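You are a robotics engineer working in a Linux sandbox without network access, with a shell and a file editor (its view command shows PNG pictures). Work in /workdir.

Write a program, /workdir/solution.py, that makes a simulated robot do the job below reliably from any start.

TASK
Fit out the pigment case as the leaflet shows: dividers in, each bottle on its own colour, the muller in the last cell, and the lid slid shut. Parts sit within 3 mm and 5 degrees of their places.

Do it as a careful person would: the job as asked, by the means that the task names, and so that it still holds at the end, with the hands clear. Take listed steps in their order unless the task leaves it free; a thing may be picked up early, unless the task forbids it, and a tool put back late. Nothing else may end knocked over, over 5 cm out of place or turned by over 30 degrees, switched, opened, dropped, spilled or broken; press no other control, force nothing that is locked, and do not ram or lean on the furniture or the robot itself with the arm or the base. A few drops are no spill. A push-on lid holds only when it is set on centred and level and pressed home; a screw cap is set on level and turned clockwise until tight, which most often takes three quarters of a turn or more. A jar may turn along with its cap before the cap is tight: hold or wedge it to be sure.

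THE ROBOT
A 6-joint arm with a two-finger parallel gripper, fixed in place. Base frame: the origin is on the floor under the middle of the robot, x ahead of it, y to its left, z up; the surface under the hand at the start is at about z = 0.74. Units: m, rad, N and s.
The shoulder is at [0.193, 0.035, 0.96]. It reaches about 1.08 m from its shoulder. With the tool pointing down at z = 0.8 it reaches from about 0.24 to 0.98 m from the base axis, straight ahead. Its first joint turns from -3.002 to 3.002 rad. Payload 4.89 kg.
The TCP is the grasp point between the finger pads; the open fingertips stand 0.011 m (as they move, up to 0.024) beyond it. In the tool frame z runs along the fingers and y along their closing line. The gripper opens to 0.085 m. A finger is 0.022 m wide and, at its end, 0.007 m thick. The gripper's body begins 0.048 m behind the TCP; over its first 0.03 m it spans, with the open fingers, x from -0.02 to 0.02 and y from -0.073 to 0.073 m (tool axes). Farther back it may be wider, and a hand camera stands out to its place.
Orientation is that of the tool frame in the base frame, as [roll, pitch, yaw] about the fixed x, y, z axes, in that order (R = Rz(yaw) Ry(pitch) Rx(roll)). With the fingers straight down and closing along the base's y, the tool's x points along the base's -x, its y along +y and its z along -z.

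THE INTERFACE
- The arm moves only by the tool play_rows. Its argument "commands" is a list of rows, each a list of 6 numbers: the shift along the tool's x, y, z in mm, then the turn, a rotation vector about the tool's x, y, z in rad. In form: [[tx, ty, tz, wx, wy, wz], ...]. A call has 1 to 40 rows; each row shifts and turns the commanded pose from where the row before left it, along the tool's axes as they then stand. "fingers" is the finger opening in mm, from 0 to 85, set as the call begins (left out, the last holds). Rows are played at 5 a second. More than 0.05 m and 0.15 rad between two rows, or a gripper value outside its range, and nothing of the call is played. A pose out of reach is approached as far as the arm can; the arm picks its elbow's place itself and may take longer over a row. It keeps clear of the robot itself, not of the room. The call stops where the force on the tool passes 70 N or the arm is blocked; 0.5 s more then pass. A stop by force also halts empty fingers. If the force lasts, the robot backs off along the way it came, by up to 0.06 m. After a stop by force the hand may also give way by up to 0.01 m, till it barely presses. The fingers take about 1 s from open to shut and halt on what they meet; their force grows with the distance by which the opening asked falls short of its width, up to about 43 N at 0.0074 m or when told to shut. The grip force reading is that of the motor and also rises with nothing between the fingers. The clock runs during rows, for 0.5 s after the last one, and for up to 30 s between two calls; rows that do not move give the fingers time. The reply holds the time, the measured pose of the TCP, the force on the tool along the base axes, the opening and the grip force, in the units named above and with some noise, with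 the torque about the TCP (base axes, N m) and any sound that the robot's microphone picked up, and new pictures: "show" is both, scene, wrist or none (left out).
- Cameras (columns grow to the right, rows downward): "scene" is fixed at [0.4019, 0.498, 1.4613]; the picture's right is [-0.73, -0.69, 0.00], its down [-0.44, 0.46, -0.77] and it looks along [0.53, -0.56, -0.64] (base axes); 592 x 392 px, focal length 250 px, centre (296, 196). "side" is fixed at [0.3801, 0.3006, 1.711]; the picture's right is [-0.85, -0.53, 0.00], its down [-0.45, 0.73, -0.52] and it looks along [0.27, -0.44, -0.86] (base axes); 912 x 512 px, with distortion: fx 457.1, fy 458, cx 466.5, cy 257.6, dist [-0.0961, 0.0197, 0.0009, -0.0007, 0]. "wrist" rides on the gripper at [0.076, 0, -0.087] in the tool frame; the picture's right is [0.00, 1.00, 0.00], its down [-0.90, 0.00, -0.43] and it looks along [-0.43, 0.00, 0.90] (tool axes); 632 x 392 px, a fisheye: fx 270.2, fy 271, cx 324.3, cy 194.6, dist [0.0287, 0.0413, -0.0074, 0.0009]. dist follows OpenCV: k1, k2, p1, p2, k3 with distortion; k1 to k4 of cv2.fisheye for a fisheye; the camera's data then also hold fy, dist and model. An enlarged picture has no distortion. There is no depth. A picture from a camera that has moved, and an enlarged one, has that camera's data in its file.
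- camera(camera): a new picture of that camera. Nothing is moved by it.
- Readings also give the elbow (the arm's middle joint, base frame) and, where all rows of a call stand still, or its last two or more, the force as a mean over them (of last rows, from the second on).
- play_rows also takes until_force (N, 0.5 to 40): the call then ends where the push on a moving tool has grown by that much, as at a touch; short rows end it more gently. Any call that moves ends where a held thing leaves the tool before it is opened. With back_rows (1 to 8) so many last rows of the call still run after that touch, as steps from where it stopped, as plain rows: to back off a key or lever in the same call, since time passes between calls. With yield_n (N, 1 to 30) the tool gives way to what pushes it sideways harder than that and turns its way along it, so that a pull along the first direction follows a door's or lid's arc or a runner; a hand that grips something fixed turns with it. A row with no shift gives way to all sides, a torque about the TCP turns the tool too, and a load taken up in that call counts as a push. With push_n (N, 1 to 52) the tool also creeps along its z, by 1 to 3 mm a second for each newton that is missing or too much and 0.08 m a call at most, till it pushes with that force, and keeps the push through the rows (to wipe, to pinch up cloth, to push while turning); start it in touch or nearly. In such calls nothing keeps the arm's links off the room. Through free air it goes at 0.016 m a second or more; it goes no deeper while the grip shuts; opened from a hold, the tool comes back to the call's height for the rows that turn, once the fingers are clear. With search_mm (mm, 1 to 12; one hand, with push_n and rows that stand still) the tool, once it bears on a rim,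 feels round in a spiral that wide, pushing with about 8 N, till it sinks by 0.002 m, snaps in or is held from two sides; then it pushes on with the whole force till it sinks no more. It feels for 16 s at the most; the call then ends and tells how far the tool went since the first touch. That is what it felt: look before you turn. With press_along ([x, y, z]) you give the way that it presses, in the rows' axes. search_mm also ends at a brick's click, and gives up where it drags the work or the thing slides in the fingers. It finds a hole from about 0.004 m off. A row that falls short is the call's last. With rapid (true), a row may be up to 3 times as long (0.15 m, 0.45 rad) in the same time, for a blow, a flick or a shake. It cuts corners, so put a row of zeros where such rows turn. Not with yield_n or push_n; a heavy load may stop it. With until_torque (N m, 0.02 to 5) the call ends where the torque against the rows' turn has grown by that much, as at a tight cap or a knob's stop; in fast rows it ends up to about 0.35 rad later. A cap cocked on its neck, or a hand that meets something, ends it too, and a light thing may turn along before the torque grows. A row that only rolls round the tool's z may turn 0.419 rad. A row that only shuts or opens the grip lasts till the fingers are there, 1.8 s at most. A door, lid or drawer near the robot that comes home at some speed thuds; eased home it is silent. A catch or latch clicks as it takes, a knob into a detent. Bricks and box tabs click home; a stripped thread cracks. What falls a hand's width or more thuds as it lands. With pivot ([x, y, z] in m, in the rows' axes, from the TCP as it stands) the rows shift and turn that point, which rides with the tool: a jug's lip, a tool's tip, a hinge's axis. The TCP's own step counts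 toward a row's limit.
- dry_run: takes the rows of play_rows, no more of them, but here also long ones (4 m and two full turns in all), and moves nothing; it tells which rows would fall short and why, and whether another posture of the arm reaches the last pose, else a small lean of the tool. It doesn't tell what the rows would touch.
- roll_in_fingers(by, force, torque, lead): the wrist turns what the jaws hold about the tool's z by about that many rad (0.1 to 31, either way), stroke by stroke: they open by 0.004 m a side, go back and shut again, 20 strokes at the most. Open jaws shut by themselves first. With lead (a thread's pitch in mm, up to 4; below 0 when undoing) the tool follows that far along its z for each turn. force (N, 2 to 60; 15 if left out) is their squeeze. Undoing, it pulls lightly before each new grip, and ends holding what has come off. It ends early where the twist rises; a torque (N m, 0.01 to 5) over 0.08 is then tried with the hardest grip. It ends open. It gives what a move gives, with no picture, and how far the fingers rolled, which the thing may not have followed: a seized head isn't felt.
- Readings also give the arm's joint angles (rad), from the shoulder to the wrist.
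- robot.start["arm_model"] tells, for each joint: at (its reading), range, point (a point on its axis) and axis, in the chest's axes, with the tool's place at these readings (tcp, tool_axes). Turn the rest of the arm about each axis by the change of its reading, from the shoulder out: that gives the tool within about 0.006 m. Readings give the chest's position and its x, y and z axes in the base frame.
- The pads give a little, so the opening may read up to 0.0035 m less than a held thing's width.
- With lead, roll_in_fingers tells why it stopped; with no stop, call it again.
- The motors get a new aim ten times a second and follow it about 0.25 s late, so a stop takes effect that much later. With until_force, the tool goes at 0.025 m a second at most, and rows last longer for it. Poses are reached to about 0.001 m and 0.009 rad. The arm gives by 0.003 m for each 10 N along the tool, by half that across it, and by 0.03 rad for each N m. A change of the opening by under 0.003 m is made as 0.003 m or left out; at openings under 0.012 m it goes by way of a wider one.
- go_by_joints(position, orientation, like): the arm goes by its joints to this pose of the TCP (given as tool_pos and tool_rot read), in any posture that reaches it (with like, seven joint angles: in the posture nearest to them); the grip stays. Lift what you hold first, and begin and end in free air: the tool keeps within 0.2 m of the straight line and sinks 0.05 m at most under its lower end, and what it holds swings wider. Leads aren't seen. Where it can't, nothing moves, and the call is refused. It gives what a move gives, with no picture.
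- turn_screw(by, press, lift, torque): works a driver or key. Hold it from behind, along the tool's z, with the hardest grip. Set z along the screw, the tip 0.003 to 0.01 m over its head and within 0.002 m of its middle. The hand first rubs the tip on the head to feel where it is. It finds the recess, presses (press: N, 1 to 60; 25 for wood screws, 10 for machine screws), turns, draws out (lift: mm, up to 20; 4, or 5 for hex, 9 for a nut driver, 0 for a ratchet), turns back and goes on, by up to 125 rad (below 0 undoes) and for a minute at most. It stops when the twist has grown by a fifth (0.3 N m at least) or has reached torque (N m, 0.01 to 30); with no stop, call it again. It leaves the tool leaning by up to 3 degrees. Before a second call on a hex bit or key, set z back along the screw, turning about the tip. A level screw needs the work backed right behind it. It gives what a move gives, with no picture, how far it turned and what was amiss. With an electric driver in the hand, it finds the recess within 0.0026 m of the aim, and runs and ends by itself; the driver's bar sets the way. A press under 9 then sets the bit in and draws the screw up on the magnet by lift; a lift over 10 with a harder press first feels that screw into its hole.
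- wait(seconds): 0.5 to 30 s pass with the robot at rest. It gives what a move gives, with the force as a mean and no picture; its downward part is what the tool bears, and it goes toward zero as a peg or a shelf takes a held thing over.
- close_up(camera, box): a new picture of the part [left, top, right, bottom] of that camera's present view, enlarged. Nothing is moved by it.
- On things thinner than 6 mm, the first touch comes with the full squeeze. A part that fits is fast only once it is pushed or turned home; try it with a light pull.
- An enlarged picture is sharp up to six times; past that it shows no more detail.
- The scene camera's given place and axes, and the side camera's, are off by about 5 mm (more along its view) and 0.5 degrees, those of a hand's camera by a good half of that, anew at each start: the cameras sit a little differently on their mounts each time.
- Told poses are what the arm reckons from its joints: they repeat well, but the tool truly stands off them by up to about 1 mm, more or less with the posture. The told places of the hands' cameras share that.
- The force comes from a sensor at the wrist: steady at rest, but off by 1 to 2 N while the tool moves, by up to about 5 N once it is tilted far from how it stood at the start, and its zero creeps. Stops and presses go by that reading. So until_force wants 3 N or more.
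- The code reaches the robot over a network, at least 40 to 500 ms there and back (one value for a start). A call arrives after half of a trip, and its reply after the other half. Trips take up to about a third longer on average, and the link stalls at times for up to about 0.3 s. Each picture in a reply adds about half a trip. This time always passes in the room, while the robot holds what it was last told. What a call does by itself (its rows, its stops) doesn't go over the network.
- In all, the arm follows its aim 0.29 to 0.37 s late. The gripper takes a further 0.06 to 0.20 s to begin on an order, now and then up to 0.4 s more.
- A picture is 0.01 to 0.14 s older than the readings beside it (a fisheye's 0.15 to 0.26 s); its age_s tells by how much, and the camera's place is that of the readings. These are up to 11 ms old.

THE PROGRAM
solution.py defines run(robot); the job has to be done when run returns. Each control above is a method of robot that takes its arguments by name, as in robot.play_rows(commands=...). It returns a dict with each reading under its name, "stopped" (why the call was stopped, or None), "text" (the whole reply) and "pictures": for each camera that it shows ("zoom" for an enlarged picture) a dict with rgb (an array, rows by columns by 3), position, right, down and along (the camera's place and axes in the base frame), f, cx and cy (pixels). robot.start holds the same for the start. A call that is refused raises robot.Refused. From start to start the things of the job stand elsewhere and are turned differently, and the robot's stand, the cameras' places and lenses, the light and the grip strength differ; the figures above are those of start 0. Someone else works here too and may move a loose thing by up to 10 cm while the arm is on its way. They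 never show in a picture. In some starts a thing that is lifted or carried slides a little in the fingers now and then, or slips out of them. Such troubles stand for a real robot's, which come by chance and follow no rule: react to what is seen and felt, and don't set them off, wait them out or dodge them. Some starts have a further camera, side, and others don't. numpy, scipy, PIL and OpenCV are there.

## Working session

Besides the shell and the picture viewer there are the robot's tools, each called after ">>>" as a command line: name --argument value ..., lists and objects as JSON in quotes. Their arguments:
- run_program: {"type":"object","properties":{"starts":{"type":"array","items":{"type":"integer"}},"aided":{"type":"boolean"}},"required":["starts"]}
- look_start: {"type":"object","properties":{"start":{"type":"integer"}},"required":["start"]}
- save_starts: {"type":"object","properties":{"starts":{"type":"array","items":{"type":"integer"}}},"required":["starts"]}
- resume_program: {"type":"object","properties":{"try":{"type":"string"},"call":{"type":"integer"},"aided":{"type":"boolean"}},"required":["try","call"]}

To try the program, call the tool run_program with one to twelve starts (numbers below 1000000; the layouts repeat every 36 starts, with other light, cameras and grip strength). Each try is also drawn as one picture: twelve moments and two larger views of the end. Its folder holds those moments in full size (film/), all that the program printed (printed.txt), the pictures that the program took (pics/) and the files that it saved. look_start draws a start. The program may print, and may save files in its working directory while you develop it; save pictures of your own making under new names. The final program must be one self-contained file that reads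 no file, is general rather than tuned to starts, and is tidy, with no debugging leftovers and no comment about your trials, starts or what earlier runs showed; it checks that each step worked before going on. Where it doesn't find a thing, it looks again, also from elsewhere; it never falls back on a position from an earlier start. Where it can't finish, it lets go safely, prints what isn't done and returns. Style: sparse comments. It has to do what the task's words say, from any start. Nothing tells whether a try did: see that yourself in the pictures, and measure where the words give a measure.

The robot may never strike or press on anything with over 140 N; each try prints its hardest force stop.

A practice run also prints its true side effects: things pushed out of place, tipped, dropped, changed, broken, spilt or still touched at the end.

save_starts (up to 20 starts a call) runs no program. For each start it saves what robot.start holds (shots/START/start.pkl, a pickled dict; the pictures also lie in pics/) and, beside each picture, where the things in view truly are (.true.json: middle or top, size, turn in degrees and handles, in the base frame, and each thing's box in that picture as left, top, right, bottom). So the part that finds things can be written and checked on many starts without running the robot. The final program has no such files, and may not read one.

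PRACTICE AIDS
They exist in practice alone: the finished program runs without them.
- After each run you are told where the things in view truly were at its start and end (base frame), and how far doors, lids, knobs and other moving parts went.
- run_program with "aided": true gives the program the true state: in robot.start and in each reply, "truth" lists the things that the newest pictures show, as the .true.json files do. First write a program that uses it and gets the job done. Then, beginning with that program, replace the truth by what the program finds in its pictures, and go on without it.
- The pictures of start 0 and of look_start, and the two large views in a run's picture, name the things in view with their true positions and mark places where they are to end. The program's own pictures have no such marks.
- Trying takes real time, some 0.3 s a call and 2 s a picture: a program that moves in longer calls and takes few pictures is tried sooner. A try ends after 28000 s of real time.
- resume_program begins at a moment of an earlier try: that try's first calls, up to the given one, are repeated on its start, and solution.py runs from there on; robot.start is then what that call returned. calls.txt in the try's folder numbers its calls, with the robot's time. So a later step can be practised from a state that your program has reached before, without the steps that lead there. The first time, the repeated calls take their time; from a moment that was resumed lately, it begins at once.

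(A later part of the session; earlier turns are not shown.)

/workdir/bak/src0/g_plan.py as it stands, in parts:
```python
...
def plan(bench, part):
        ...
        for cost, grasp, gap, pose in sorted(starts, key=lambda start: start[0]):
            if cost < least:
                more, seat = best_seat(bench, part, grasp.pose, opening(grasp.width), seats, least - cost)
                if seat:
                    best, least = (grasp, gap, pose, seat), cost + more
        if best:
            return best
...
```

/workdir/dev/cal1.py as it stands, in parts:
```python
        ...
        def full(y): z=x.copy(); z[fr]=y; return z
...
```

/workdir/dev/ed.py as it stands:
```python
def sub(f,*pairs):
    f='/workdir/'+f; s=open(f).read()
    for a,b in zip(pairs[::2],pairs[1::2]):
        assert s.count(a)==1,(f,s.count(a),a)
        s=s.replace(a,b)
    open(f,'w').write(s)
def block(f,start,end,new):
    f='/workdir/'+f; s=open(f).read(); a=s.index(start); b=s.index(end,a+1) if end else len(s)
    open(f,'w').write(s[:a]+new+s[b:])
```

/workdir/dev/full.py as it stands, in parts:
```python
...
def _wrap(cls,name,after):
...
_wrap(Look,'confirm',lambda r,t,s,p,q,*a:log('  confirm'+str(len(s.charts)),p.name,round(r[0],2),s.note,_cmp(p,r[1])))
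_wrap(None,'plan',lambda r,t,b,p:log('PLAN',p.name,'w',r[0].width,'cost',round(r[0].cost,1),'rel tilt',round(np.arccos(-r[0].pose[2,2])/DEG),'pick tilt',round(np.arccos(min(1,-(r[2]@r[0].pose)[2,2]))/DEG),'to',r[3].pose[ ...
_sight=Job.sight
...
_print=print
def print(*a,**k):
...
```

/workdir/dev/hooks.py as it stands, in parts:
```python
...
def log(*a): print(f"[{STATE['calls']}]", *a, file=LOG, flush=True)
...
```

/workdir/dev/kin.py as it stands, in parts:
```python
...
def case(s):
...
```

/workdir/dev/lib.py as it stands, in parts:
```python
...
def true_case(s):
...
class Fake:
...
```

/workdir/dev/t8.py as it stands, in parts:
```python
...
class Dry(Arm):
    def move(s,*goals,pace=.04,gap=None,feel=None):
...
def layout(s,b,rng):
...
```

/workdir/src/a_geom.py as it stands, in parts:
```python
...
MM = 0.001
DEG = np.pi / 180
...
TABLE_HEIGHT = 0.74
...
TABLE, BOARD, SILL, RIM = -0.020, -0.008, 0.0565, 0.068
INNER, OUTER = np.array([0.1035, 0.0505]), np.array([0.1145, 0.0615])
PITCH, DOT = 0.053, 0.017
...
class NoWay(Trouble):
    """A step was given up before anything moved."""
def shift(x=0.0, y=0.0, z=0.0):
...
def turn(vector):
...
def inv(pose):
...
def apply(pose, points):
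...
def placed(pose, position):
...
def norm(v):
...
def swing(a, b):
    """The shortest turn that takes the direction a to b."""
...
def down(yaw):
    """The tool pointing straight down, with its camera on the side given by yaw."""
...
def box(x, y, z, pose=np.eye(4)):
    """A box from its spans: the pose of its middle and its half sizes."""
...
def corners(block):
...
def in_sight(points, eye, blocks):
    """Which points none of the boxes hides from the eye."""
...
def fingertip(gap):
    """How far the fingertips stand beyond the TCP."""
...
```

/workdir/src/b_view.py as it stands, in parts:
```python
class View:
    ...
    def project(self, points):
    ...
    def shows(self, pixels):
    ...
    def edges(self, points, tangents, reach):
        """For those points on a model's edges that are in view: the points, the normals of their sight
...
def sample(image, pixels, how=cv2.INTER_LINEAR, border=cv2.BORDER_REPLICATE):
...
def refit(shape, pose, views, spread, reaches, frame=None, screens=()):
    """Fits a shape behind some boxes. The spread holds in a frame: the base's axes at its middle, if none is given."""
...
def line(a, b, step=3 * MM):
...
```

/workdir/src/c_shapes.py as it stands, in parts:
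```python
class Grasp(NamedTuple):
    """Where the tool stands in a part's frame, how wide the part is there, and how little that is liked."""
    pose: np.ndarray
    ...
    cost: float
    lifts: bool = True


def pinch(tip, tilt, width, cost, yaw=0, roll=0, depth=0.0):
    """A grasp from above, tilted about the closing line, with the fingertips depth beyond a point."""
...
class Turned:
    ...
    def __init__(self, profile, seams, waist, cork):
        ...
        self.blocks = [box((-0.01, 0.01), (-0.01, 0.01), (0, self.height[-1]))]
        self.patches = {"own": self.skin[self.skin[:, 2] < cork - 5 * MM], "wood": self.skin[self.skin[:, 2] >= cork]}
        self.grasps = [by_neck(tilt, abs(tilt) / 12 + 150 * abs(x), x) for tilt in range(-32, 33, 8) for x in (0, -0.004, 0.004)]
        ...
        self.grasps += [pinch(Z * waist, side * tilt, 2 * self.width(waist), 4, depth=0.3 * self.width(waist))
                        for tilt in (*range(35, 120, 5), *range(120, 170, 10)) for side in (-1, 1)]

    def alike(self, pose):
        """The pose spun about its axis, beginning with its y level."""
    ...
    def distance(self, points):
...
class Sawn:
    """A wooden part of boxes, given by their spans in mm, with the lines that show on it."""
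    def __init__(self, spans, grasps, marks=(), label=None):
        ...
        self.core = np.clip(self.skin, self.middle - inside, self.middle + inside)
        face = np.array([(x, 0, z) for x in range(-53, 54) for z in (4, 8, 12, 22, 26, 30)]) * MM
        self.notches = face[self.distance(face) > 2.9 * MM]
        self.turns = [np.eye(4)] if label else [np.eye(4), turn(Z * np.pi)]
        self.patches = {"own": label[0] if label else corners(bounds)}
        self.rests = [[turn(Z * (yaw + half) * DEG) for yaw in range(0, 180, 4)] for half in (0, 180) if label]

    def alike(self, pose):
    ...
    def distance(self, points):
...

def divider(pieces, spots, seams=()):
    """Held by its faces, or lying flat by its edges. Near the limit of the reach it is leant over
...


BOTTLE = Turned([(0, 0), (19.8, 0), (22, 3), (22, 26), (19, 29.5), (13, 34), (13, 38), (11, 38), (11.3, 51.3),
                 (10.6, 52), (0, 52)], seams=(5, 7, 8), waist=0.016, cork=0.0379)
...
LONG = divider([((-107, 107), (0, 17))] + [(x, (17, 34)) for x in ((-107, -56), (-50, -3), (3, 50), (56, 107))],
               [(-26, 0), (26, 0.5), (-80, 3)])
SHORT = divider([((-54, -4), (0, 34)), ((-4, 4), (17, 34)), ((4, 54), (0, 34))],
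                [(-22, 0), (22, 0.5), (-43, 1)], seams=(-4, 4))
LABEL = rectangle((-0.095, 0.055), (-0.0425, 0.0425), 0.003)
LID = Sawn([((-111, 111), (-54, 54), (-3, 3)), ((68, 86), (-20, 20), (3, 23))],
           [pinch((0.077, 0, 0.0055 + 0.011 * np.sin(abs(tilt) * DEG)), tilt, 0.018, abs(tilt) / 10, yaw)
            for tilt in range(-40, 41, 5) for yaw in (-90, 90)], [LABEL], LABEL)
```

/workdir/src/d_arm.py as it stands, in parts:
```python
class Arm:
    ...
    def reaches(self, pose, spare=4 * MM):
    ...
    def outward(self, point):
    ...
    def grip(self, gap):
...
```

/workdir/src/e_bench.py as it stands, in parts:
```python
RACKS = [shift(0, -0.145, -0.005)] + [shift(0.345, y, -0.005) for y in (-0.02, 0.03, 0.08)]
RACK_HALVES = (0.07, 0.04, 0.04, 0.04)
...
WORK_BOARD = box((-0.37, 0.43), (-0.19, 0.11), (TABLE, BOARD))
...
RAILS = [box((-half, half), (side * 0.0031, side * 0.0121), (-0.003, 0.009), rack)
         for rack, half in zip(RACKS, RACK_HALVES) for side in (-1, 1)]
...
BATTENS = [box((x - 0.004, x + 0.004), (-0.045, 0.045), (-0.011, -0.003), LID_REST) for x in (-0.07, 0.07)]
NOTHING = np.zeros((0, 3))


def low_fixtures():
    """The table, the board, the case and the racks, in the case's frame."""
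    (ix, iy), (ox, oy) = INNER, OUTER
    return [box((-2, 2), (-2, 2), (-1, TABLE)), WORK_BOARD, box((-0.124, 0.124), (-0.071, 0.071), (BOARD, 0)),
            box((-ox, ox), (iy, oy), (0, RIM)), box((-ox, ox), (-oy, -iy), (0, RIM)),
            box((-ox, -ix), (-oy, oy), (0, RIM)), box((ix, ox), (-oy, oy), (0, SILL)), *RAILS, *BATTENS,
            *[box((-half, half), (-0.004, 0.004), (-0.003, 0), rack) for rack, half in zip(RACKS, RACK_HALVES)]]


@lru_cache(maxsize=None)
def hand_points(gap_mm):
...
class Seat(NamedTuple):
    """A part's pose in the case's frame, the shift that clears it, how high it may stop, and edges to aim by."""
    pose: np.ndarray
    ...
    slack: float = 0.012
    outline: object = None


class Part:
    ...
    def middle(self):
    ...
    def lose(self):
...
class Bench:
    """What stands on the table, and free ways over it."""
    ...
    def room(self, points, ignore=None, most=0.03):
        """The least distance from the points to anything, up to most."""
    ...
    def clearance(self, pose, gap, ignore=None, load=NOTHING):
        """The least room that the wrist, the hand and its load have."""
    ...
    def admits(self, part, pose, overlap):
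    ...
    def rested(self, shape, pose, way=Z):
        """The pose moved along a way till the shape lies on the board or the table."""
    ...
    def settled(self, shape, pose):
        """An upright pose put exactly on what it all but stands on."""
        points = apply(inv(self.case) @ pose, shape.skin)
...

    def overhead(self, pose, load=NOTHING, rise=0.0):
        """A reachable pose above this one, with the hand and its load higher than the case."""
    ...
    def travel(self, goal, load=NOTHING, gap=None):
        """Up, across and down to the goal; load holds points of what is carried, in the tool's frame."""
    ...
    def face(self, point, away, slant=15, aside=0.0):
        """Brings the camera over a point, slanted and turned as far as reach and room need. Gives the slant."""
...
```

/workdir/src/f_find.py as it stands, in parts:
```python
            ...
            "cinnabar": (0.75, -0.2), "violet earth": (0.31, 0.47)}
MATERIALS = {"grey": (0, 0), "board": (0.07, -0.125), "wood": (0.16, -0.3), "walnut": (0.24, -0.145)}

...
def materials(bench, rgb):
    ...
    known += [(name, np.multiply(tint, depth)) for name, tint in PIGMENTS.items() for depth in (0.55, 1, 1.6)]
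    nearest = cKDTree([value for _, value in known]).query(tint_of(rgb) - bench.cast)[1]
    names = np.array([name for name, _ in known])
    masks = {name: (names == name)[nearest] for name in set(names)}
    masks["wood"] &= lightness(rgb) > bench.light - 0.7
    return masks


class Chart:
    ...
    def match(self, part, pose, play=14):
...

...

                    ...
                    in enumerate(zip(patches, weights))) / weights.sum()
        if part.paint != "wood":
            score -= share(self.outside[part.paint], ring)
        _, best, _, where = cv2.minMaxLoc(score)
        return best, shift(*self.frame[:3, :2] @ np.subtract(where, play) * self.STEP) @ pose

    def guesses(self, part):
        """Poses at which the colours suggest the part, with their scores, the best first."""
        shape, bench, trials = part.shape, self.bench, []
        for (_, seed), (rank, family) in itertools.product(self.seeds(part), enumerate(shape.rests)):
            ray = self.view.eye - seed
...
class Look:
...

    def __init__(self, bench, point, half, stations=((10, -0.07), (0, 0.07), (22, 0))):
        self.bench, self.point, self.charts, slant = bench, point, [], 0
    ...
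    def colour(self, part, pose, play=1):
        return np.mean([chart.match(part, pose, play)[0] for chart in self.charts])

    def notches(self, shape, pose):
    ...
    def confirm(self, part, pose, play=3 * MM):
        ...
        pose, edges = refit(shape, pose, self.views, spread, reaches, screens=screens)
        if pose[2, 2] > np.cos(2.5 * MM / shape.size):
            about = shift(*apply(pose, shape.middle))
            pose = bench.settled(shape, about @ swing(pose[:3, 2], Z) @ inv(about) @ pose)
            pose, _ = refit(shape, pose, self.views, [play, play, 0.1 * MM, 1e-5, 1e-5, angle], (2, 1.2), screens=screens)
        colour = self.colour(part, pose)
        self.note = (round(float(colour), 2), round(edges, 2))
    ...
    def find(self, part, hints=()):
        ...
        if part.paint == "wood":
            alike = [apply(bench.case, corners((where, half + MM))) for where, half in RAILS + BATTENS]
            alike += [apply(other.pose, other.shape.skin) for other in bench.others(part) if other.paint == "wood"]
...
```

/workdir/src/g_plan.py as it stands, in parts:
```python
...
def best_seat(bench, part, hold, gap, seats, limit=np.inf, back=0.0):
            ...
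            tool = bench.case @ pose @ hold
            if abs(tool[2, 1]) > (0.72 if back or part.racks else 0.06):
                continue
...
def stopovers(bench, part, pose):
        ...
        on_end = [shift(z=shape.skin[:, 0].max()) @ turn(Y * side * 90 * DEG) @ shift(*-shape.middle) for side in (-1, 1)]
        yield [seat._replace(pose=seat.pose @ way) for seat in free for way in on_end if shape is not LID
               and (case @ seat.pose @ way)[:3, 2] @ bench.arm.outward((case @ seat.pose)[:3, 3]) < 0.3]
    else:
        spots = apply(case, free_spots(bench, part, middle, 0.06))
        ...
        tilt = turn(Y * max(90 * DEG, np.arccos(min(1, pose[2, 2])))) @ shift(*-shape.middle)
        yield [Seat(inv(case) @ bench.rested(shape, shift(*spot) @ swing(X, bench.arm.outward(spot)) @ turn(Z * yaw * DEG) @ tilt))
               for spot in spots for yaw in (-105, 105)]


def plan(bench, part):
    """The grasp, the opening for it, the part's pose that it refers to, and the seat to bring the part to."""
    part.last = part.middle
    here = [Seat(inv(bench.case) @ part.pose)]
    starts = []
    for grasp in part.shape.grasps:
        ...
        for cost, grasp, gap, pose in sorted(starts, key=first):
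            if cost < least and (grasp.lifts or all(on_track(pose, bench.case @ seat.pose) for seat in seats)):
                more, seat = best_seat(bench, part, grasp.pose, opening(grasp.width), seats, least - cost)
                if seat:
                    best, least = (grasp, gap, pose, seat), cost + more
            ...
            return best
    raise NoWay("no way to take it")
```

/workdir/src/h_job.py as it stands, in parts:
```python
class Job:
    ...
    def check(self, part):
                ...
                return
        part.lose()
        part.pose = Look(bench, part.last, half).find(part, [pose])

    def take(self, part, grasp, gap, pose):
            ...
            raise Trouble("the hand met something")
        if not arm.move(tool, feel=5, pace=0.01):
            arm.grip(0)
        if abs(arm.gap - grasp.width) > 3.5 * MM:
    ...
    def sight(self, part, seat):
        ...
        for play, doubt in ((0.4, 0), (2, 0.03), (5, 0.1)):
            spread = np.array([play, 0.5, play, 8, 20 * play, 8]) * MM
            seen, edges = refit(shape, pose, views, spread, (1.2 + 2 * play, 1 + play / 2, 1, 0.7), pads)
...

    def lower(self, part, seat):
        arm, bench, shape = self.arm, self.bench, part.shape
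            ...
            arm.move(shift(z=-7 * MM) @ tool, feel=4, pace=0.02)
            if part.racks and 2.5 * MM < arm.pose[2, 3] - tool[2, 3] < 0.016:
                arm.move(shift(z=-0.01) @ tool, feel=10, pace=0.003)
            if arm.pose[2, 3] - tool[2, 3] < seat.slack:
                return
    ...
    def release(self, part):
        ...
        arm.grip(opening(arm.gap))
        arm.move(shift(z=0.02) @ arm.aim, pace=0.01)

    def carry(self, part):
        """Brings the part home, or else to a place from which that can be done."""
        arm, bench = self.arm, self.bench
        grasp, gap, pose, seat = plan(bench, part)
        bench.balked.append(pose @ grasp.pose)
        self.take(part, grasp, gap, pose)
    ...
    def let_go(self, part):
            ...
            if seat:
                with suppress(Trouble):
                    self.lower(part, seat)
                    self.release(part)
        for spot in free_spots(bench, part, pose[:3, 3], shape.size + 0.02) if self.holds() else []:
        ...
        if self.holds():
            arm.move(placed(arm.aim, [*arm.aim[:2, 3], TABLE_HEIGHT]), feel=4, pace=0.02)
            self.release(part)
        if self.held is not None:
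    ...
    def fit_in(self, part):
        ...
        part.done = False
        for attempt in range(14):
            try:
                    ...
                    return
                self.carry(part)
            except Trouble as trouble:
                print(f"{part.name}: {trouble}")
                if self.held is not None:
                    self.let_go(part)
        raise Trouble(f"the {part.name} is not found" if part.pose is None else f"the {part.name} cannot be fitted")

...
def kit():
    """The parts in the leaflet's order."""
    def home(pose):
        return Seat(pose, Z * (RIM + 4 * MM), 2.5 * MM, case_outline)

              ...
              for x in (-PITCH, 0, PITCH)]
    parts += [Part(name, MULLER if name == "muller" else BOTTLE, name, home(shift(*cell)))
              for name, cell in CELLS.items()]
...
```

```bash
cd /workdir && python3 - <<'E'
exec(open('/workdir/dev/ed.py').read())
sub('src/c_shapes.py','''    """Where the tool stands in a part's frame, how wide the part is there, and how little that is liked."""''','''    """The tool's pose in a part's frame, the part's width there, how little that is liked, and whether
    it is good enough to "fit" the part, only to "lay" it down elsewhere or only to "draw" it along."""''','    lifts: bool = True','    use: str = "fit"',
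'''                        for tilt in (*range(35, 120, 5), *range(120, 170, 10)) for side in (-1, 1)]
''','''                        for tilt in (*range(35, 120, 5), *range(120, 170, 10)) for side in (-1, 1)]
        self.grasps += [pinch(self.middle, 0, 0.052, 10, roll=roll, depth=0.007)._replace(use="lay") for roll in (-90, 90)]
''')
block('src/c_shapes.py','def divider(','BOTTLE =','''def by_edges(x, tilt, skew, depth, cost):
    """A grasp across a divider, about its middle line, skewed by so many degrees against its face."""
    sin, cos = np.sin(abs(skew) * DEG), np.cos(skew * DEG)
    height = 0.011 * np.sin(abs(tilt) * DEG) - 0.017 * sin + 0.0025 * cos - depth
    grasp = pinch((x, 0, height), tilt, 0.034 * cos + 0.005 * sin, cost + abs(skew) / 10 - 200 * depth)
    return grasp._replace(pose=turn(X * skew * DEG) @ grasp.pose, use="lay" if skew else "fit")


def divider(pieces, spots, seams=()):
    """Held by its faces, or when fallen by its edges. Near the limit of the reach it is leant over
    within its rack's play, and beyond that the pads' corners nip it just enough to draw it nearer."""
    grasps = [pinch((x * MM, 0, 0.022), tilt, 0.005, cost + abs(tilt) / 10)
              for x, cost in spots for tilt in range(-55, 56, 5)]
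    for side, tilt in itertools.product((-1, 1), (30, 35, 40, 44)):
        x = min(spots)[0] * MM
        grasps += [pinch((x, -side * 0.018 * roll * DEG, 0.024), tilt, 0.005, 6 + roll, roll=side * roll)
                   for roll in (4, 7)]
        grasps += [pinch((x, -side * 3.3 * MM, 0.0335), tilt, 0.005, 10 + roll, roll=side * roll)._replace(use="draw")
                   for roll in (11, 14, 17, 20)]
    for (x, cost), tilt in itertools.product(spots, (-55, -45, -30, 0, 30, 45, 55)):
        fallen = [(180, pinch((x * MM, 0, 0.005), tilt, 0.005, cost + 8))]
        fallen += [(roll, by_edges(x * MM, tilt, skew, depth * MM, cost + 9)) for roll in (-90, 90)
                   for skew, depth in ((0, 3.4), (0, 8), (-15, 3.2), (15, 3.2), (-30, 2.8), (30, 2.8))]
        grasps += [grasp._replace(pose=shift(z=0.017) @ turn(X * roll * DEG) @ grasp.pose) for roll, grasp in fallen]
    marks = [line((x * MM, -2 * MM, 0.034), (x * MM, 2 * MM, 0.034)) for x in seams]
    return Sawn([(x, (-2.5, 2.5), z) for x, z in pieces], grasps, marks)


''')
sub('src/c_shapes.py','(26, 0.5), (-80, 3)]','(26, 0.5), (-80, 3), (80, 3.5)]','(22, 0.5), (-43, 1)]','(22, 0.5), (-43, 1), (43, 1.5)]',
'''        face = np.array([(x, 0, z) for x in range(-53, 54) for z in (4, 8, 12, 22, 26, 30)]) * MM
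        self.notches = face[self.distance(face) > 2.9 * MM]
''','''        grid = np.array([(x, 0, z) for z in (4, 8, 12, 22, 26, 30) for x in range(-105, 106)]) * MM
        self.face = grid[self.distance(grid) < -2.4 * MM][::5]
        self.notches = grid[(self.distance(grid) > 2.9 * MM) & (distance(bounds, grid) < 0)]
''','''{"own": label[0] if label else corners(bounds)}''','''{"own": label[0]} if label else {}''','"wood": self.skin[','"cork": self.skin[')

sub('src/f_find.py','"wood": (0.16, -0.3)','"cork": (0.16, -0.3)',
'''    nearest = cKDTree([value for _, value in known]).query(tint_of(rgb) - bench.cast)[1]
''','''    tints = tint_of(rgb) - bench.cast
    nearest = cKDTree([value for _, value in known]).query(tints)[1]
''','''    masks["wood"] &= lightness(rgb) > bench.light - 0.7
''','''    masks["wood"] = (np.abs(tints - (0.15, -0.39)) < (0.085, 0.18)).all(-1) & (lightness(rgb) > bench.light - 0.9)
''','''        if part.paint != "wood":
            score -= share(self.outside[part.paint], ring)
''','''        score -= share(self.outside[part.paint], ring)
''','stations=((10, -0.07), (0, 0.07), (22, 0))','stations=((10, -0.07), (10, 0.07), (15, -0.02))',
'''        return np.mean([chart.match(part, pose, play)[0] for chart in self.charts])
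''','''        if part.paint != "wood":
            return np.mean([chart.match(part, pose, play)[0] for chart in self.charts])
        points, screens, wood = apply(pose, part.shape.face), self.bench.screens(part, pose), []
        for view in self.views:
            pixels = view.project(points)
            seen = view.shows(pixels) & in_sight(points, view.eye, screens)
            wood += list(materials(self.bench, np.exp(sample(view.tone, pixels)) - 20)["wood"][seen])
        return sum(wood) / (len(wood) + 3)
''','''        if pose[2, 2] > np.cos(2.5 * MM / shape.size):
            about = shift(*apply(pose, shape.middle))
            pose = bench.settled(shape, about @ swing(pose[:3, 2], Z) @ inv(about) @ pose)
            pose, _ = refit(shape, pose, self.views, [play, play, 0.1 * MM, 1e-5, 1e-5, angle], (2, 1.2), screens=screens)
''','''        up = max(pose[:3, 2], *[side * pose[:3, 1] * (part.paint == "wood") for side in (-1, 1)], key=itemgetter(2))
        about = shift(*apply(pose, shape.middle))
        level = about @ swing(up, Z) @ inv(about) @ pose
        if up[2] > 0.9 and norm(apply(level, shape.skin) - apply(pose, shape.skin)).max() < 2.4 * MM:
            spread = [play, play, 0.1 * MM, 1e-5, 1e-5, angle]
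            pose, _ = refit(shape, bench.settled(shape, level), self.views, spread, (2, 1.2), screens=screens)
''')
sub('src/e_bench.py','"""An upright pose put exactly on what it all but stands on."""','"""A level pose put exactly on what it all but rests on."""')

sub('src/g_plan.py','''               and (case @ seat.pose @ way)[:3, 2] @ bench.arm.outward((case @ seat.pose)[:3, 3]) < 0.3]
''',''']
        flat = [turn(X * side * 90 * DEG) @ shift(*-shape.middle) for side in (-1, 1)]
        yield [Seat(inv(case) @ bench.rested(shape, case @ shift(*spot) @ way), rough=True)
               for spot in free_spots(bench, part, middle, shape.size + 0.02) for way in flat if shape is not LID]
''','''if shape is not LID
]''','''if shape is not LID]''',
'''        yield [Seat(inv(case) @ bench.rested(shape, shift(*spot) @ swing(X, bench.arm.outward(spot)) @ turn(Z * yaw * DEG) @ tilt))
               for spot in spots for yaw in (-105, 105)]
''','''        across = [shift(*spot) @ swing(X, bench.arm.outward(spot)) @ turn(Z * yaw * DEG) @ tilt
                  for spot in spots for yaw in (-105, 105)]
        yield [Seat(inv(case) @ bench.rested(shape, way), rough=True) for way in across]
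''','(0.72 if back or part.racks else 0.06)','(0.72 if back or part.racks or seat.rough else 0.06)',
'''            if cost < least and (grasp.lifts or all(on_track(pose, bench.case @ seat.pose) for seat in seats)):
                more, seat = best_seat(bench, part, grasp.pose, opening(grasp.width), seats, least - cost)
''','''            if cost < least:
                suited = [seat for seat in seats if grasp.use == "fit"
                          or (seat.rough if grasp.use == "lay" else on_track(pose, bench.case @ seat.pose))]
                more, seat = best_seat(bench, part, grasp.pose, opening(grasp.width), suited, least - cost)
''','''    raise NoWay("no way to take it")
''','''    return None


def plan_drag(bench, part):
    """For a part that cannot be taken: where shut fingers press on it, and the shift that gives it room."""
    pose, shape = part.pose, part.shape
    skin, yaw = apply(pose, shape.skin), np.arctan2(pose[1, 0], pose[0, 0])
    top = part.middle + Z * 0.006 if part.racks and abs(pose[2, 1]) > 0.7 else skin[skin[:, 2] > skin[:, 2].max() - 0.004].mean(0)
    hinge = np.cross(bench.arm.outward(top), Z)
    tools = [shift(*top + pose[:3, 0] * x) @ turn(hinge * tilt) @ down(yaw + spin) @ shift(z=-fingertip(0) - 0.011 * np.tan(tilt))
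             for x in ((0, -0.035, 0.035) if part.racks else (0,)) for tilt in np.arange(0, 0.9, 0.2) for spin in np.arange(4) * np.pi / 2]
    best, least = None, np.inf
    for angle, length in itertools.product(np.arange(12) * np.pi / 6, (0.02, 0.04, 0.07, 0.1)):
        path = [shift(*turn(Z * (yaw + angle))[:3, 0] * step) for step in np.arange(0, length + MM, 0.005)]
        if all(bench.admits(part, step @ pose, 2 * MM) for step in path[1:]):
            around = shift(*apply(path[-1], part.middle) + Z * 0.012) @ down(yaw) @ shift(z=-fingertip(0.07))
            cost = 20 * length - 1000 * min(bench.clearance(around, gap, part) for gap in (0.04, 0.07))
            for tool in tools:
                total = cost + strain(bench, [tool, path[-1] @ tool]) + 30 * norm(tool[:3, 3] - top)
                if total < least and all(bench.clearance(step @ tool, 0, part) > 1.2 * MM for step in path[::2]):
                    best, least = (tool, path[-1]), total
    if best is None:
        raise NoWay("there is no way to take it")
    return best
''','''    """The grasp, the opening for it, the part's pose that it refers to, and the seat to bring the part to."""''','''    """The grasp, the opening for it, the part's pose that it refers to and the seat to bring it to, or None."""''')
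sub('src/e_bench.py','''    """A part's pose in the case's frame, the shift that clears it, how high it may stop, and edges to aim by."""''','''    """A part's pose in the case's frame, the shift that clears it, how high it may stop, edges to aim by,
    and whether the part is merely laid there."""''','''    outline: object = None
''','''    outline: object = None
    rough: bool = False
''')

sub('src/h_job.py','''        part.lose()
        part.pose = Look(bench, part.last, half).find(part, [pose])
''','''        part.last = part.middle
        part.pose = Look(bench, part.middle, half).find(part, [pose])
''','''        if not arm.move(tool, feel=5, pace=0.01):
''','''        if not arm.move(tool, feel=5, pace=0.01) or norm((arm.pose - tool)[:3, 3]) < 2.5 * MM:
''','np.array([play, 0.5, play, 8,','np.array([play, 0.5, 0.2 + play / 2, 8,',
'''            if part.racks and 2.5 * MM < arm.pose[2, 3] - tool[2, 3] < 0.016:
                arm.move(shift(z=-0.01) @ tool, feel=10, pace=0.003)
''','''            if seat.outline not in (None, case_outline) and seat.slack < arm.pose[2, 3] - tool[2, 3] < 0.014:
                tool = self.grope(tool)
            elif part.racks and 2.5 * MM < arm.pose[2, 3] - tool[2, 3] < 0.016:
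                arm.move(shift(z=-0.01) @ tool, feel=10, pace=0.003)
''','''    def lower(self, part, seat):''','''    def grope(self, tool):
        """Brushes a divider across the rails that it has met till it catches between them, and lowers it there."""
        arm, across = self.arm, self.bench.case[:3, 1]
        touch, pressed = arm.pose[2, 3], shift(z=-2 * MM) @ arm.aim
        arm.move(pressed)
        for side in (-2, 2, -4.5, 4.5):
            caught = arm.move(shift(*across * side * MM) @ pressed, feel=3, pace=0.7 * MM)
            if caught or arm.pose[2, 3] < touch - 1.2 * MM:
                break
        tool = placed(tool, [*arm.pose[:2, 3], tool[2, 3]])
        arm.move(shift(z=-7 * MM) @ tool, feel=6, pace=0.003)
        return tool

    def lower(self, part, seat):''',
'''        arm.move(shift(z=0.02) @ arm.aim, pace=0.01)
''','''        ways = shift(z=0.025) @ arm.aim, arm.aim @ shift(z=-0.025)
        arm.move(max(ways, key=lambda pose: self.bench.clearance(pose, 0) + arm.reaches(pose, 0)), pace=0.01)

    def drag(self, part):
        """Draws a part out of a tight spot under the fingertips."""
        arm, bench = self.arm, self.bench
        tool, way = plan_drag(bench, part)
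        bench.balked.append(tool)
        bench.travel(shift(z=0.02) @ tool, gap=0)
        if arm.move(shift(z=-0.012) @ tool, feel=4, pace=0.005):
            arm.move(shift(z=-4 * MM) @ arm.aim)
            arm.move(way @ arm.aim, feel=7, pace=0.004)
        arm.move(shift(z=0.03) @ arm.aim, pace=0.01)
        part.pose = shift(*(arm.aim - tool)[:2, 3]) @ part.pose
''','''    def carry(self, part):
        """Brings the part home, or else to a place from which that can be done."""
        arm, bench = self.arm, self.bench
        grasp, gap, pose, seat = plan(bench, part)
''','''    def carry(self, part, grasp, gap, pose, seat):
        arm, bench = self.arm, self.bench
''','''                self.carry(part)
''','''                if step := plan(self.bench, part):
                    self.carry(part, *step)
                else:
                    self.drag(part)
''','range(14)','range(24)',
'''            arm.move(placed(arm.aim, [*arm.aim[:2, 3], TABLE_HEIGHT]), feel=4, pace=0.02)
''','''            with suppress(Trouble):
                arm.move(shift(z=-0.01) @ bench.rested(shape, arm.aim @ self.held) @ inv(self.held), feel=4, pace=0.02)
''','''                    self.let_go(part)
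''','''                    with suppress(Trouble):
                        self.let_go(part)
''','''    def home(pose):
        return Seat(pose, Z * (RIM + 4 * MM), 2.5 * MM, case_outline)''','''    def home(pose, slack=3 * MM):
        return Seat(pose, Z * (RIM + 4 * MM), slack, case_outline)''','home(shift(*cell)))','home(shift(*cell), 8 * MM))')
sub('dev/full.py',"_wrap(None,'plan',lambda r,t,b,p:log(","_wrap(None,'plan_drag',lambda r,t,b,p:log('PLAN drag',apply(inv(b.case),r[0][:3,3])*1000,b.case[:3,:3].T@r[1][:3,3]*1000,f'{t:.1f}s'))\n_wrap(None,'plan',lambda r,t,b,p:r and log(")
E
cat > dev/drop.py <<'E'
# practice only: lets go of parts in mid-air at random places along their way, to practise picking them up
def _drop(job,part,rng,share):
    arm,b=job.arm,job.bench
    g,gap,pose,seat=plan(b,part); job.take(part,g,gap,pose); job.lift()
    load=apply(job.held,part.shape.skin)
    P=share(rng)
    best=None
    for tilt in (0,):
        for Q in part.shape.alike(b.case@P):
            T=b.overhead(Q@inv(job.held),load); c=strain(b,[T])
            if best is None or c<best[0]: best=(c,T)
    b.travel(best[1],load)
    arm.move(shift(*rng.normal(size=2)*.008,0)@arm.aim,gap=arm.gap+.02) if best[0]<1 else arm.grip(arm.gap+.02)
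    part.pose,job.held=b.rested(part.shape,arm.pose@job.held),None
    log('DROP',part.name,P[:3,3]*1000)
def _recover(job,part,until,n=12):
    for k in range(n):
        try:
            if part.pose is not None: job.check(part)
            if part.pose is None: job.survey()
            if part.pose is None: break
            if until(part): log('RESULT ok',k); return True
            if step:=plan(job.bench,part): job.carry(part,*step)
            else: job.drag(part)
        except Trouble as e:
            log('PRINT',e)
            if 'no way to take' in str(e): break
            if job.held is not None:
                with suppress(Trouble): job.let_go(part)
    log('RESULT FAIL'); return False
E
cat > dev/d1.py <<'E'
def _work(job):
    b=job.bench; job.survey(); rng=np.random.default_rng(int(b.arm.lens.rgb.sum())%100000)
    job.fit_in(b.parts[0]); ok=bad=0
    def place(rng):
        a=RACKS[rng.integers(1,4)][:3,3]; s=rng.uniform(.1,1)
        if rng.random()<.5: e,yaw=RACKS[0][:3,3],0
        else: e,yaw=np.array([rng.choice([-1,0,1])*PITCH,0,0]),rng.choice([-1,1])*90*DEG
        return shift(*a+(e-a)*s)@turn(Z*yaw*s)@turn(X*rng.normal()*.03)
    for part in b.parts[1:4]:
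        home=part.home; part.home=part.racks[0]
        until=lambda p:on_track(p.pose,b.case@RACKS[0])
        if not _recover(job,part,until): break
        while ok+bad<7:
            try: _drop(job,part,rng,place)
            except Trouble as e:
                log('PRINT',e)
                if job.held is not None: job.let_go(part)
            if _recover(job,part,until): ok+=1
            else: bad+=1; break
        if ok+bad>=7 or part.pose is None: break
    _print('ok',ok,'bad',bad)
    for p in b.parts: p.done=True
Job.work=_work
E
dev/mk.sh "dev/full.py dev/drop.py dev/d1.py"; python3 dev/t8.py "[2,5]" v | cut -c1-700; python3 dev/t9.py | grep '^t'; python3 - <<'E'
exec(open('dev/t8.py').read().split("if __name__")[0])
arm=Dry(Fake(29)); b=Bench(arm,true_case(29)); parts=layout(29,b,np.random.default_rng(0))
for p in parts[:2]: p.pose=b.case@p.home.pose
p=parts[2]
for c,t in (((-.0025,-.1147,-.0055),90),((.006,-.170,.002),63),((0,-.08,-.0055),90),((.345,.005,.002),60)):
    p.pose=b.case@shift(*c)@turn(-X*t*DEG)@shift(z=-.017); t0=time.time()
    s=plan(b,p); print(s and (s[0].width,s[0].use,s[3].pose[:3,3]),time.time()-t0)
    try: d=plan_drag(b,p); print(apply(inv(b.case),d[0][:3,3])*1000,b.case[:3,:3].T@d[1][:3,3]*1000,time.time()-t0)
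    except Trouble as e: print(e)
E
```

```text
2: long [0: 0/0 w5 c13.2/9.5] short[0: 15/15 w5 c13.7/10.1][0: 0/0 w5 c13.2/8.5] short[0: 40/40 w5 c12.2/5.9][0: 0/0 w5 c13.2/8.5] short[0: 38/38 w5 c19.1/26.2][0: 36/36 w5 c18.6/7.3][0: 0/0 w5 c13.2/8.5] ultra[20: 6/16 w22 c30.0/3.6] malac[0: 0/0 w22 c30.0/6.2] yello[92: 32/60 w22 c11.5/4.7] cinna[20: 6/16 w22 c30.0/3.6] vine [0: 8/8 w22 c30.0/2.9] chalk[0: 0/0 w22 c30.0/6.2] viole[0: 0/0 w22 c30.0/6.2] mulle[0: 8/8 w22 c30.0/2.9] lid[0: 20/20 w18 c11.9/10.1] 13s
5: long [0: 0/0 w5 c13.2/9.5] short[0: 0/0 w5 c13.2/8.5] short[0: 10/10 w5 c11.2/5.6] short[0: 25/25 w5 c13.2/8.3][0: 0/0 w5 c13.2/8.5] ultra[92: 22/55 w22 c12.8/20.7][15: 8/16 w22 c30.0/3.6] malac[113: 2/2 w44 c20.7/18.0][113: 48/50 w44 c12.7/8.4][15: 15/0 w22 c30.0/6.2] yello[0: 0/0 w22 c30.0/6.2] cinna[113: 41/60 w44 c6.0/8.2][15: 8/16 w22 c30.0/3.6] vine [0: 16/16 w22 c18.1/3.6] chalk[113: 41/60 w44 c6.0/8.2][15: 15/0 w22 c30.0/6.2] viole[0: 0/0 w22 c30.0/6.2] mulle[0: 16/16 w22 c30.0/3.6] lid[0: 0/0 w18 c12.0/10.1] 15s
t 0.5380678176879883 (array([   5.82, -168.69,    3.01]), np.float64(62.554258517907485))
t 0.5126392841339111 (array([   5.67, -169.33,    2.97]), np.float64(63.57261412833077))
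None 0.9228506088256836
[  -2.5  -114.7    24.18] [20.  0.  0.] 1.2026965618133545
(np.float64(0.034), 'fit', array([-0.02, -0.14,  0.05])) 0.7934391498565674
[   6.   -170.     31.68] [-50.  -86.6   0. ] 1.3498899936676025
None 0.9768271446228027
there is no way to take it
None 0.7201805114746094
[342.73   0.38  33.4 ] [70.  0.  0.] 1.0331172943115234
```

```bash
cd /workdir && python3 - <<'E'
exec(open('/workdir/dev/ed.py').read())
block('src/g_plan.py','def plan_drag',None,'''def plan_drag(bench, part):
    """For a part that cannot be taken: where shut fingers press on it, and the shift that gives it room."""
    pose, shape = part.pose, part.shape
    skin, core, yaw = apply(pose, shape.skin), apply(pose, shape.core), np.arctan2(pose[1, 0], pose[0, 0])
    top = skin[skin[:, 2] > skin[:, 2].max() - 0.004].mean(0)
    if part.racks and abs(pose[2, 1]) > 0.7:
        top = part.middle + Z * 0.005
    hinge = np.cross(bench.arm.outward(top), Z)
    presses = [(30 * abs(x), shift(*top + pose[:3, 0] * x) @ turn(hinge * tilt) @ down(yaw + spin * DEG)
                @ shift(z=-fingertip(0) - 0.011 * np.tan(tilt)))
               for x in ((0, -0.035, 0.035) if part.racks else (0,))
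               for tilt in (0, 0.2, 0.4, 0.6, 0.8) for spin in (0, 90, 180, 270)]
    overlap = min(0, bench.room(core, part)) - MM
    best, least = None, np.inf
    for angle, length in itertools.product(range(0, 360, 30), (0.02, 0.04, 0.07, 0.1)):
        path = [shift(*turn(Z * (yaw + angle * DEG))[:3, 0] * step) for step in np.arange(0, length + MM, 0.005)]
        if all(bench.room(apply(step, core), part) > overlap for step in path):
            astride = path[-1] @ shift(*part.middle[:2], skin[:, 2].min() + 0.006 + fingertip(0.05)) @ down(yaw)
            cost = 20 * length - 400 * sum(min(0.004, bench.clearance(astride, gap, part)) for gap in (0.05, 0.07))
            for dislike, tool in presses:
                total = cost + dislike + strain(bench, [tool, path[-1] @ tool])
                if total < least and all(bench.clearance(step @ tool, 0, part) > 1.2 * MM for step in path[::2]):
                    best, least = (tool, path[-1]), total
    if best is None:
        raise NoWay("there is no way to take it")
    return best
''')
block('src/e_bench.py','def low_fixtures','@lru_cache','''def low_fixtures():
    """The table, the board, the case with its corner blocks, and the racks, in the case's frame."""
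    (ix, iy), (ox, oy) = INNER, OUTER
    return [box((-2, 2), (-2, 2), (-1, TABLE)), WORK_BOARD, box((-ox, ox), (-oy, oy), (BOARD, 0)),
            box((-ox, ox), (iy, oy), (0, RIM)), box((-ox, ox), (-oy, -iy), (0, RIM)),
            box((-ox, -ix), (-oy, oy), (0, RIM)), box((ix, ox), (-oy, oy), (0, SILL)), *RAILS, *BATTENS, *CLEATS,
            *[box((-half, half), (-0.004, 0.004), (-0.003, 0), rack) for rack, half in zip(RACKS, RACK_HALVES)]]


''')
sub('src/e_bench.py','NOTHING =','CLEATS = [box((x * 0.087, x * 0.124), (y * 0.034, y * 0.071), (BOARD, 0)) for x in (-1, 1) for y in (-1, 1)]\nNOTHING =')
sub('src/f_find.py','in RAILS + BATTENS]','in RAILS + BATTENS + CLEATS]')
E
python3 - <<'E'
exec(open('dev/t8.py').read().split("if __name__")[0])
arm=Dry(Fake(29)); b=Bench(arm,true_case(29)); parts=layout(29,b,np.random.default_rng(0))
for p in parts[:2]: p.pose=b.case@p.home.pose
p=parts[2]
for c,t in (((-.0025,-.1147,-.0055),90),((.006,-.170,.002),63),((0,-.08,-.0055),90),((.345,.005,.002),60)):
    p.pose=b.case@shift(*c)@turn(-X*t*DEG)@shift(z=-.017); t0=time.time()
    try: d=plan_drag(b,p); print(apply(inv(b.case),d[0][:3,3])*1000,b.case[:3,:3].T@d[1][:3,3]*1000,time.time()-t0)
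    except Trouble as e: print(e)
E
dev/mk.sh "dev/full.py dev/drop.py dev/d1.py"; cp -r src bak/src3; rm -f runs/0[01][0-7]_*/v*.pkl; rm -rf runs/0[012]*/pics
```

```text
[  -2.98 -119.83   24.9 ] [20.   34.64  0.  ] 0.3775765895843506
[   6.   -170.     30.68] [-20.   -34.64   0.  ] 0.4817187786102295
[ -0.47 -85.13  24.9 ] [20.  0.  0.] 0.2735896110534668
[342.73   0.38  32.4 ] [70.  0.  0.] 0.4268033504486084
```

>>> run_program --starts '[105,107,100,83]' --aided true

```text
start 105: the program ran to its end; ended at 1344 s after 520 calls; force stops 0; side effects: none; picture: runs/024_start105/film.png
truly, at the start (base frame, m): long divider middle [0.654, -0.12, 0.772], turned -90.0 degrees; short divider middle [0.879, -0.465, 0.772], turned -90.0 degrees; short divider middle [0.829, -0.465, 0.772], turned -90.0 degrees; short divider middle [0.779, -0.465, 0.772], turned -90.0 degrees; ultramarine bottle middle [0.679, 0.032, 0.778], turned 65.0 degrees; malachite bottle middle [0.79, 0.049, 0.778], turned -113.0 degrees; yellow ochre bottle middle [0.657, 0.103, 0.778], turned -87.0 degrees; cinnabar bottle middle [0.547, 0.256, 0.76], turned -132.0 degrees; vine black bottle middle [0.86, 0.27, 0.772], turned -76.0 degrees; chalk white bottle middle [0.693, 0.203, 0.778], turned 141.0 degrees; violet earth bottle middle [0.885, 0.177, 0.778], turned 168.0 degrees; stone muller middle [0.59, -0.02, 0.772], turned -178.0 degrees; sliding lid middle [0.679, -0.41, 0.773], turned -90.0 degrees
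truly, at the end (base frame, m): long divider middle [0.799, -0.121, 0.777], turned -90.0 degrees; short divider middle [0.879, -0.465, 0.772], turned -90.0 degrees; short divider middle [0.654, -0.118, 0.772], turned -90.0 degrees; short divider middle [0.775, -0.109, 0.762], turned -90.0 degrees; ultramarine bottle middle [0.679, 0.032, 0.778], turned 65.0 degrees; malachite bottle middle [0.79, 0.049, 0.778], turned -113.0 degrees; yellow ochre bottle middle [0.657, 0.103, 0.778], turned -87.0 degrees; cinnabar bottle middle [0.547, 0.256, 0.76], turned -132.0 degrees; vine black bottle middle [0.86, 0.271, 0.771], turned -76.0 degrees; chalk white bottle middle [0.693, 0.203, 0.778], turned 141.0 degrees; violet earth bottle middle [0.885, 0.177, 0.778], turned 168.0 degrees; stone muller middle [0.59, -0.021, 0.772], turned -178.0 degrees; sliding lid middle [0.679, -0.41, 0.773], turned -90.0 degrees; pigment case middle [0.799, -0.12, 0.79], turned -90.0 degrees; pigment case work board middle [0.759, -0.15, 0.752], turned -90.0 degrees; pigment case leaflet middle [1.019, -0.15, 0.873], turned -90.0 degrees
ok 6 bad 1
The case is fitted out and shut.

start 107: the program ran to its end; ended at 2198 s after 1034 calls; force stops 1, the hardest at 70 N; side effects: none; picture: runs/024_start107/film.png
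truly, at the start (base frame, m): long divider middle [0.704, -0.12, 0.772], turned -90.0 degrees; short divider middle [0.929, -0.465, 0.772], turned -90.0 degrees; short divider middle [0.879, -0.465, 0.772], turned -90.0 degrees; short divider middle [0.829, -0.465, 0.772], turned -90.0 degrees; ultramarine bottle middle [0.732, 0.083, 0.778], turned 82.0 degrees; malachite bottle middle [0.78, 0.144, 0.778], turned 0.0 degrees; yellow ochre bottle middle [0.854, 0.214, 0.778], turned 28.0 degrees; cinnabar bottle middle [0.81, 0.041, 0.778], turned -57.0 degrees; vine black bottle middle [0.928, 0.299, 0.761], turned 180.0 degrees; chalk white bottle middle [0.678, 0.238, 0.778], turned -88.0 degrees; violet earth bottle middle [0.755, 0.212, 0.778], turned 20.0 degrees; stone muller middle [0.662, 0.166, 0.778], turned 53.0 degrees; sliding lid middle [0.729, -0.41, 0.773], turned -90.0 degrees; pigment case work board middle [0.809, -0.15, 0.752], turned -90.0 degrees; pigment case middle [0.849, -0.12, 0.79], turned -90.0 degrees
truly, at the end (base frame, m): long divider middle [0.851, -0.119, 0.777], turned -90.0 degrees; short divider middle [0.929, -0.465, 0.772], turned -90.0 degrees; short divider middle [0.771, -0.133, 0.754], turned 90.0 degrees; short divider middle [0.83, -0.465, 0.809], turned 139.0 degrees; ultramarine bottle middle [0.732, 0.083, 0.778], turned 82.0 degrees; malachite bottle middle [0.78, 0.144, 0.778], turned 0.0 degrees; yellow ochre bottle middle [0.854, 0.214, 0.778], turned 28.0 degrees; cinnabar bottle middle [0.81, 0.041, 0.778], turned -57.0 degrees; vine black bottle middle [0.928, 0.299, 0.761], turned 180.0 degrees; chalk white bottle middle [0.678, 0.238, 0.778], turned -88.0 degrees; violet earth bottle middle [0.755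, 0.212, 0.778], turned 20.0 degrees; stone muller middle [0.662, 0.166, 0.778], turned 53.0 degrees; sliding lid middle [0.729, -0.41, 0.773], turned -90.0 degrees; pigment case middle [0.85, -0.12, 0.79], turned -90.0 degrees; pigment case work board middle [0.809, -0.15, 0.752], turned -90.0 degrees; pigment case leaflet middle [1.069, -0.15, 0.873], turned -90.0 degrees
ok 5 bad 2
The case is fitted out and shut.

start 100: the program ran to its end; ended at 1498 s after 741 calls; force stops 1, the hardest at 70 N; side effects: none; picture: runs/024_start100/film.png
truly, at the start (base frame, m): long divider middle [0.547, 0.448, 0.772], turned -45.0 degrees; short divider middle [0.95, 0.363, 0.772], turned -45.0 degrees; short divider middle [0.915, 0.328, 0.772], turned -45.0 degrees; short divider middle [0.88, 0.293, 0.772], turned -45.0 degrees; ultramarine bottle middle [0.293, 0.651, 0.778], turned -149.0 degrees; malachite bottle middle [0.362, 0.775, 0.778], turned 55.0 degrees; yellow ochre bottle middle [0.449, 0.82, 0.778], turned 25.0 degrees; cinnabar bottle middle [0.421, 0.684, 0.778], turned -27.0 degrees; vine black bottle middle [0.404, 0.569, 0.778], turned -40.0 degrees; chalk white bottle middle [0.332, 0.699, 0.778], turned -45.0 degrees; violet earth bottle middle [0.535, 0.808, 0.778], turned -130.0 degrees; stone muller middle [0.487, 0.416, 0.772], turned -39.0 degrees; sliding lid middle [0.77, 0.261, 0.773], turned -45.0 degrees
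truly, at the end (base frame, m): long divider middle [0.651, 0.552, 0.777], turned -45.0 degrees; short divider middle [0.951, 0.364, 0.772], turned -45.0 degrees; short divider middle [0.547, 0.449, 0.772], turned 135.0 degrees; short divider middle [0.601, 0.49, 0.754], turned 135.0 degrees; ultramarine bottle middle [0.294, 0.651, 0.778], turned -149.0 degrees; malachite bottle middle [0.362, 0.775, 0.778], turned 55.0 degrees; yellow ochre bottle middle [0.449, 0.82, 0.778], turned 25.0 degrees; cinnabar bottle middle [0.421, 0.684, 0.778], turned -26.0 degrees; vine black bottle middle [0.405, 0.569, 0.778], turned -40.0 degrees; chalk white bottle middle [0.332, 0.699, 0.778], turned -45.0 degrees; violet earth bottle middle [0.535, 0.808, 0.778], turned -130.0 degrees; stone muller middle [0.486, 0.415, 0.771], turned -38.0 degrees; sliding lid middle [0.77, 0.261, 0.773], turned -45.0 degrees; pigment case middle [0.651, 0.552, 0.79], turned -45.0 degrees; pigment case work board middle [0.643, 0.501, 0.752], turned -45.0 degrees; pigment case leaflet middle [0.826, 0.685, 0.873], turned -45.0 degrees
ok 6 bad 1
The case is fitted out and shut.

start 83: the program ran to its end; ended at 2243 s after 1246 calls; force stops 1, the hardest at 71 N; side effects: none; picture: runs/024_start83/film.png
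truly, at the start (base frame, m): long divider middle [0.413, -0.512, 0.772], turned -135.0 degrees; short divider middle [0.328, -0.915, 0.772], turned -135.0 degrees; short divider middle [0.293, -0.88, 0.772], turned -135.0 degrees; short divider middle [0.257, -0.844, 0.772], turned -135.0 degrees; ultramarine bottle middle [0.527, -0.373, 0.778], turned 69.0 degrees; malachite bottle middle [0.676, -0.322, 0.778], turned 128.0 degrees; yellow ochre bottle middle [0.745, -0.392, 0.778], turned 133.0 degrees; cinnabar bottle middle [0.6, -0.479, 0.778], turned -152.0 degrees; vine black bottle middle [0.809, -0.433, 0.778], turned 179.0 degrees; chalk white bottle middle [0.627, -0.278, 0.778], turned 30.0 degrees; violet earth bottle middle [0.738, -0.477, 0.778], turned -135.0 degrees; stone muller middle [0.675, -0.413, 0.778], turned -135.0 degrees; sliding lid middle [0.226, -0.735, 0.773], turned -135.0 degrees
truly, at the end (base frame, m): long divider middle [0.519, -0.619, 0.777], turned -135.0 degrees; short divider middle [0.332, -0.92, 0.772], turned -135.0 degrees; short divider middle [0.356, -0.641, 0.776], turned -135.0 degrees; short divider middle [0.416, -0.519, 0.772], turned 45.0 degrees; ultramarine bottle middle [0.529, -0.377, 0.778], turned 69.0 degrees; malachite bottle middle [0.679, -0.326, 0.778], turned 128.0 degrees; yellow ochre bottle middle [0.747, -0.396, 0.778], turned 133.0 degrees; cinnabar bottle middle [0.603, -0.483, 0.778], turned -152.0 degrees; vine black bottle middle [0.812, -0.436, 0.778], turned 179.0 degrees; chalk white bottle middle [0.63, -0.282, 0.778], turned 30.0 degrees; violet earth bottle middle [0.741, -0.48, 0.778], turned -135.0 degrees; stone muller middle [0.677, -0.417, 0.778], turned -135.0 degrees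; sliding lid middle [0.229, -0.739, 0.773], turned -135.0 degrees; pigment case work board middle [0.47, -0.612, 0.752], turned -135.0 degrees; pigment case middle [0.519, -0.618, 0.79], turned -135.0 degrees; pigment case leaflet middle [0.65, -0.791, 0.873], turned -135.0 degrees
ok 1 bad 1
The case is fitted out and shut.
```

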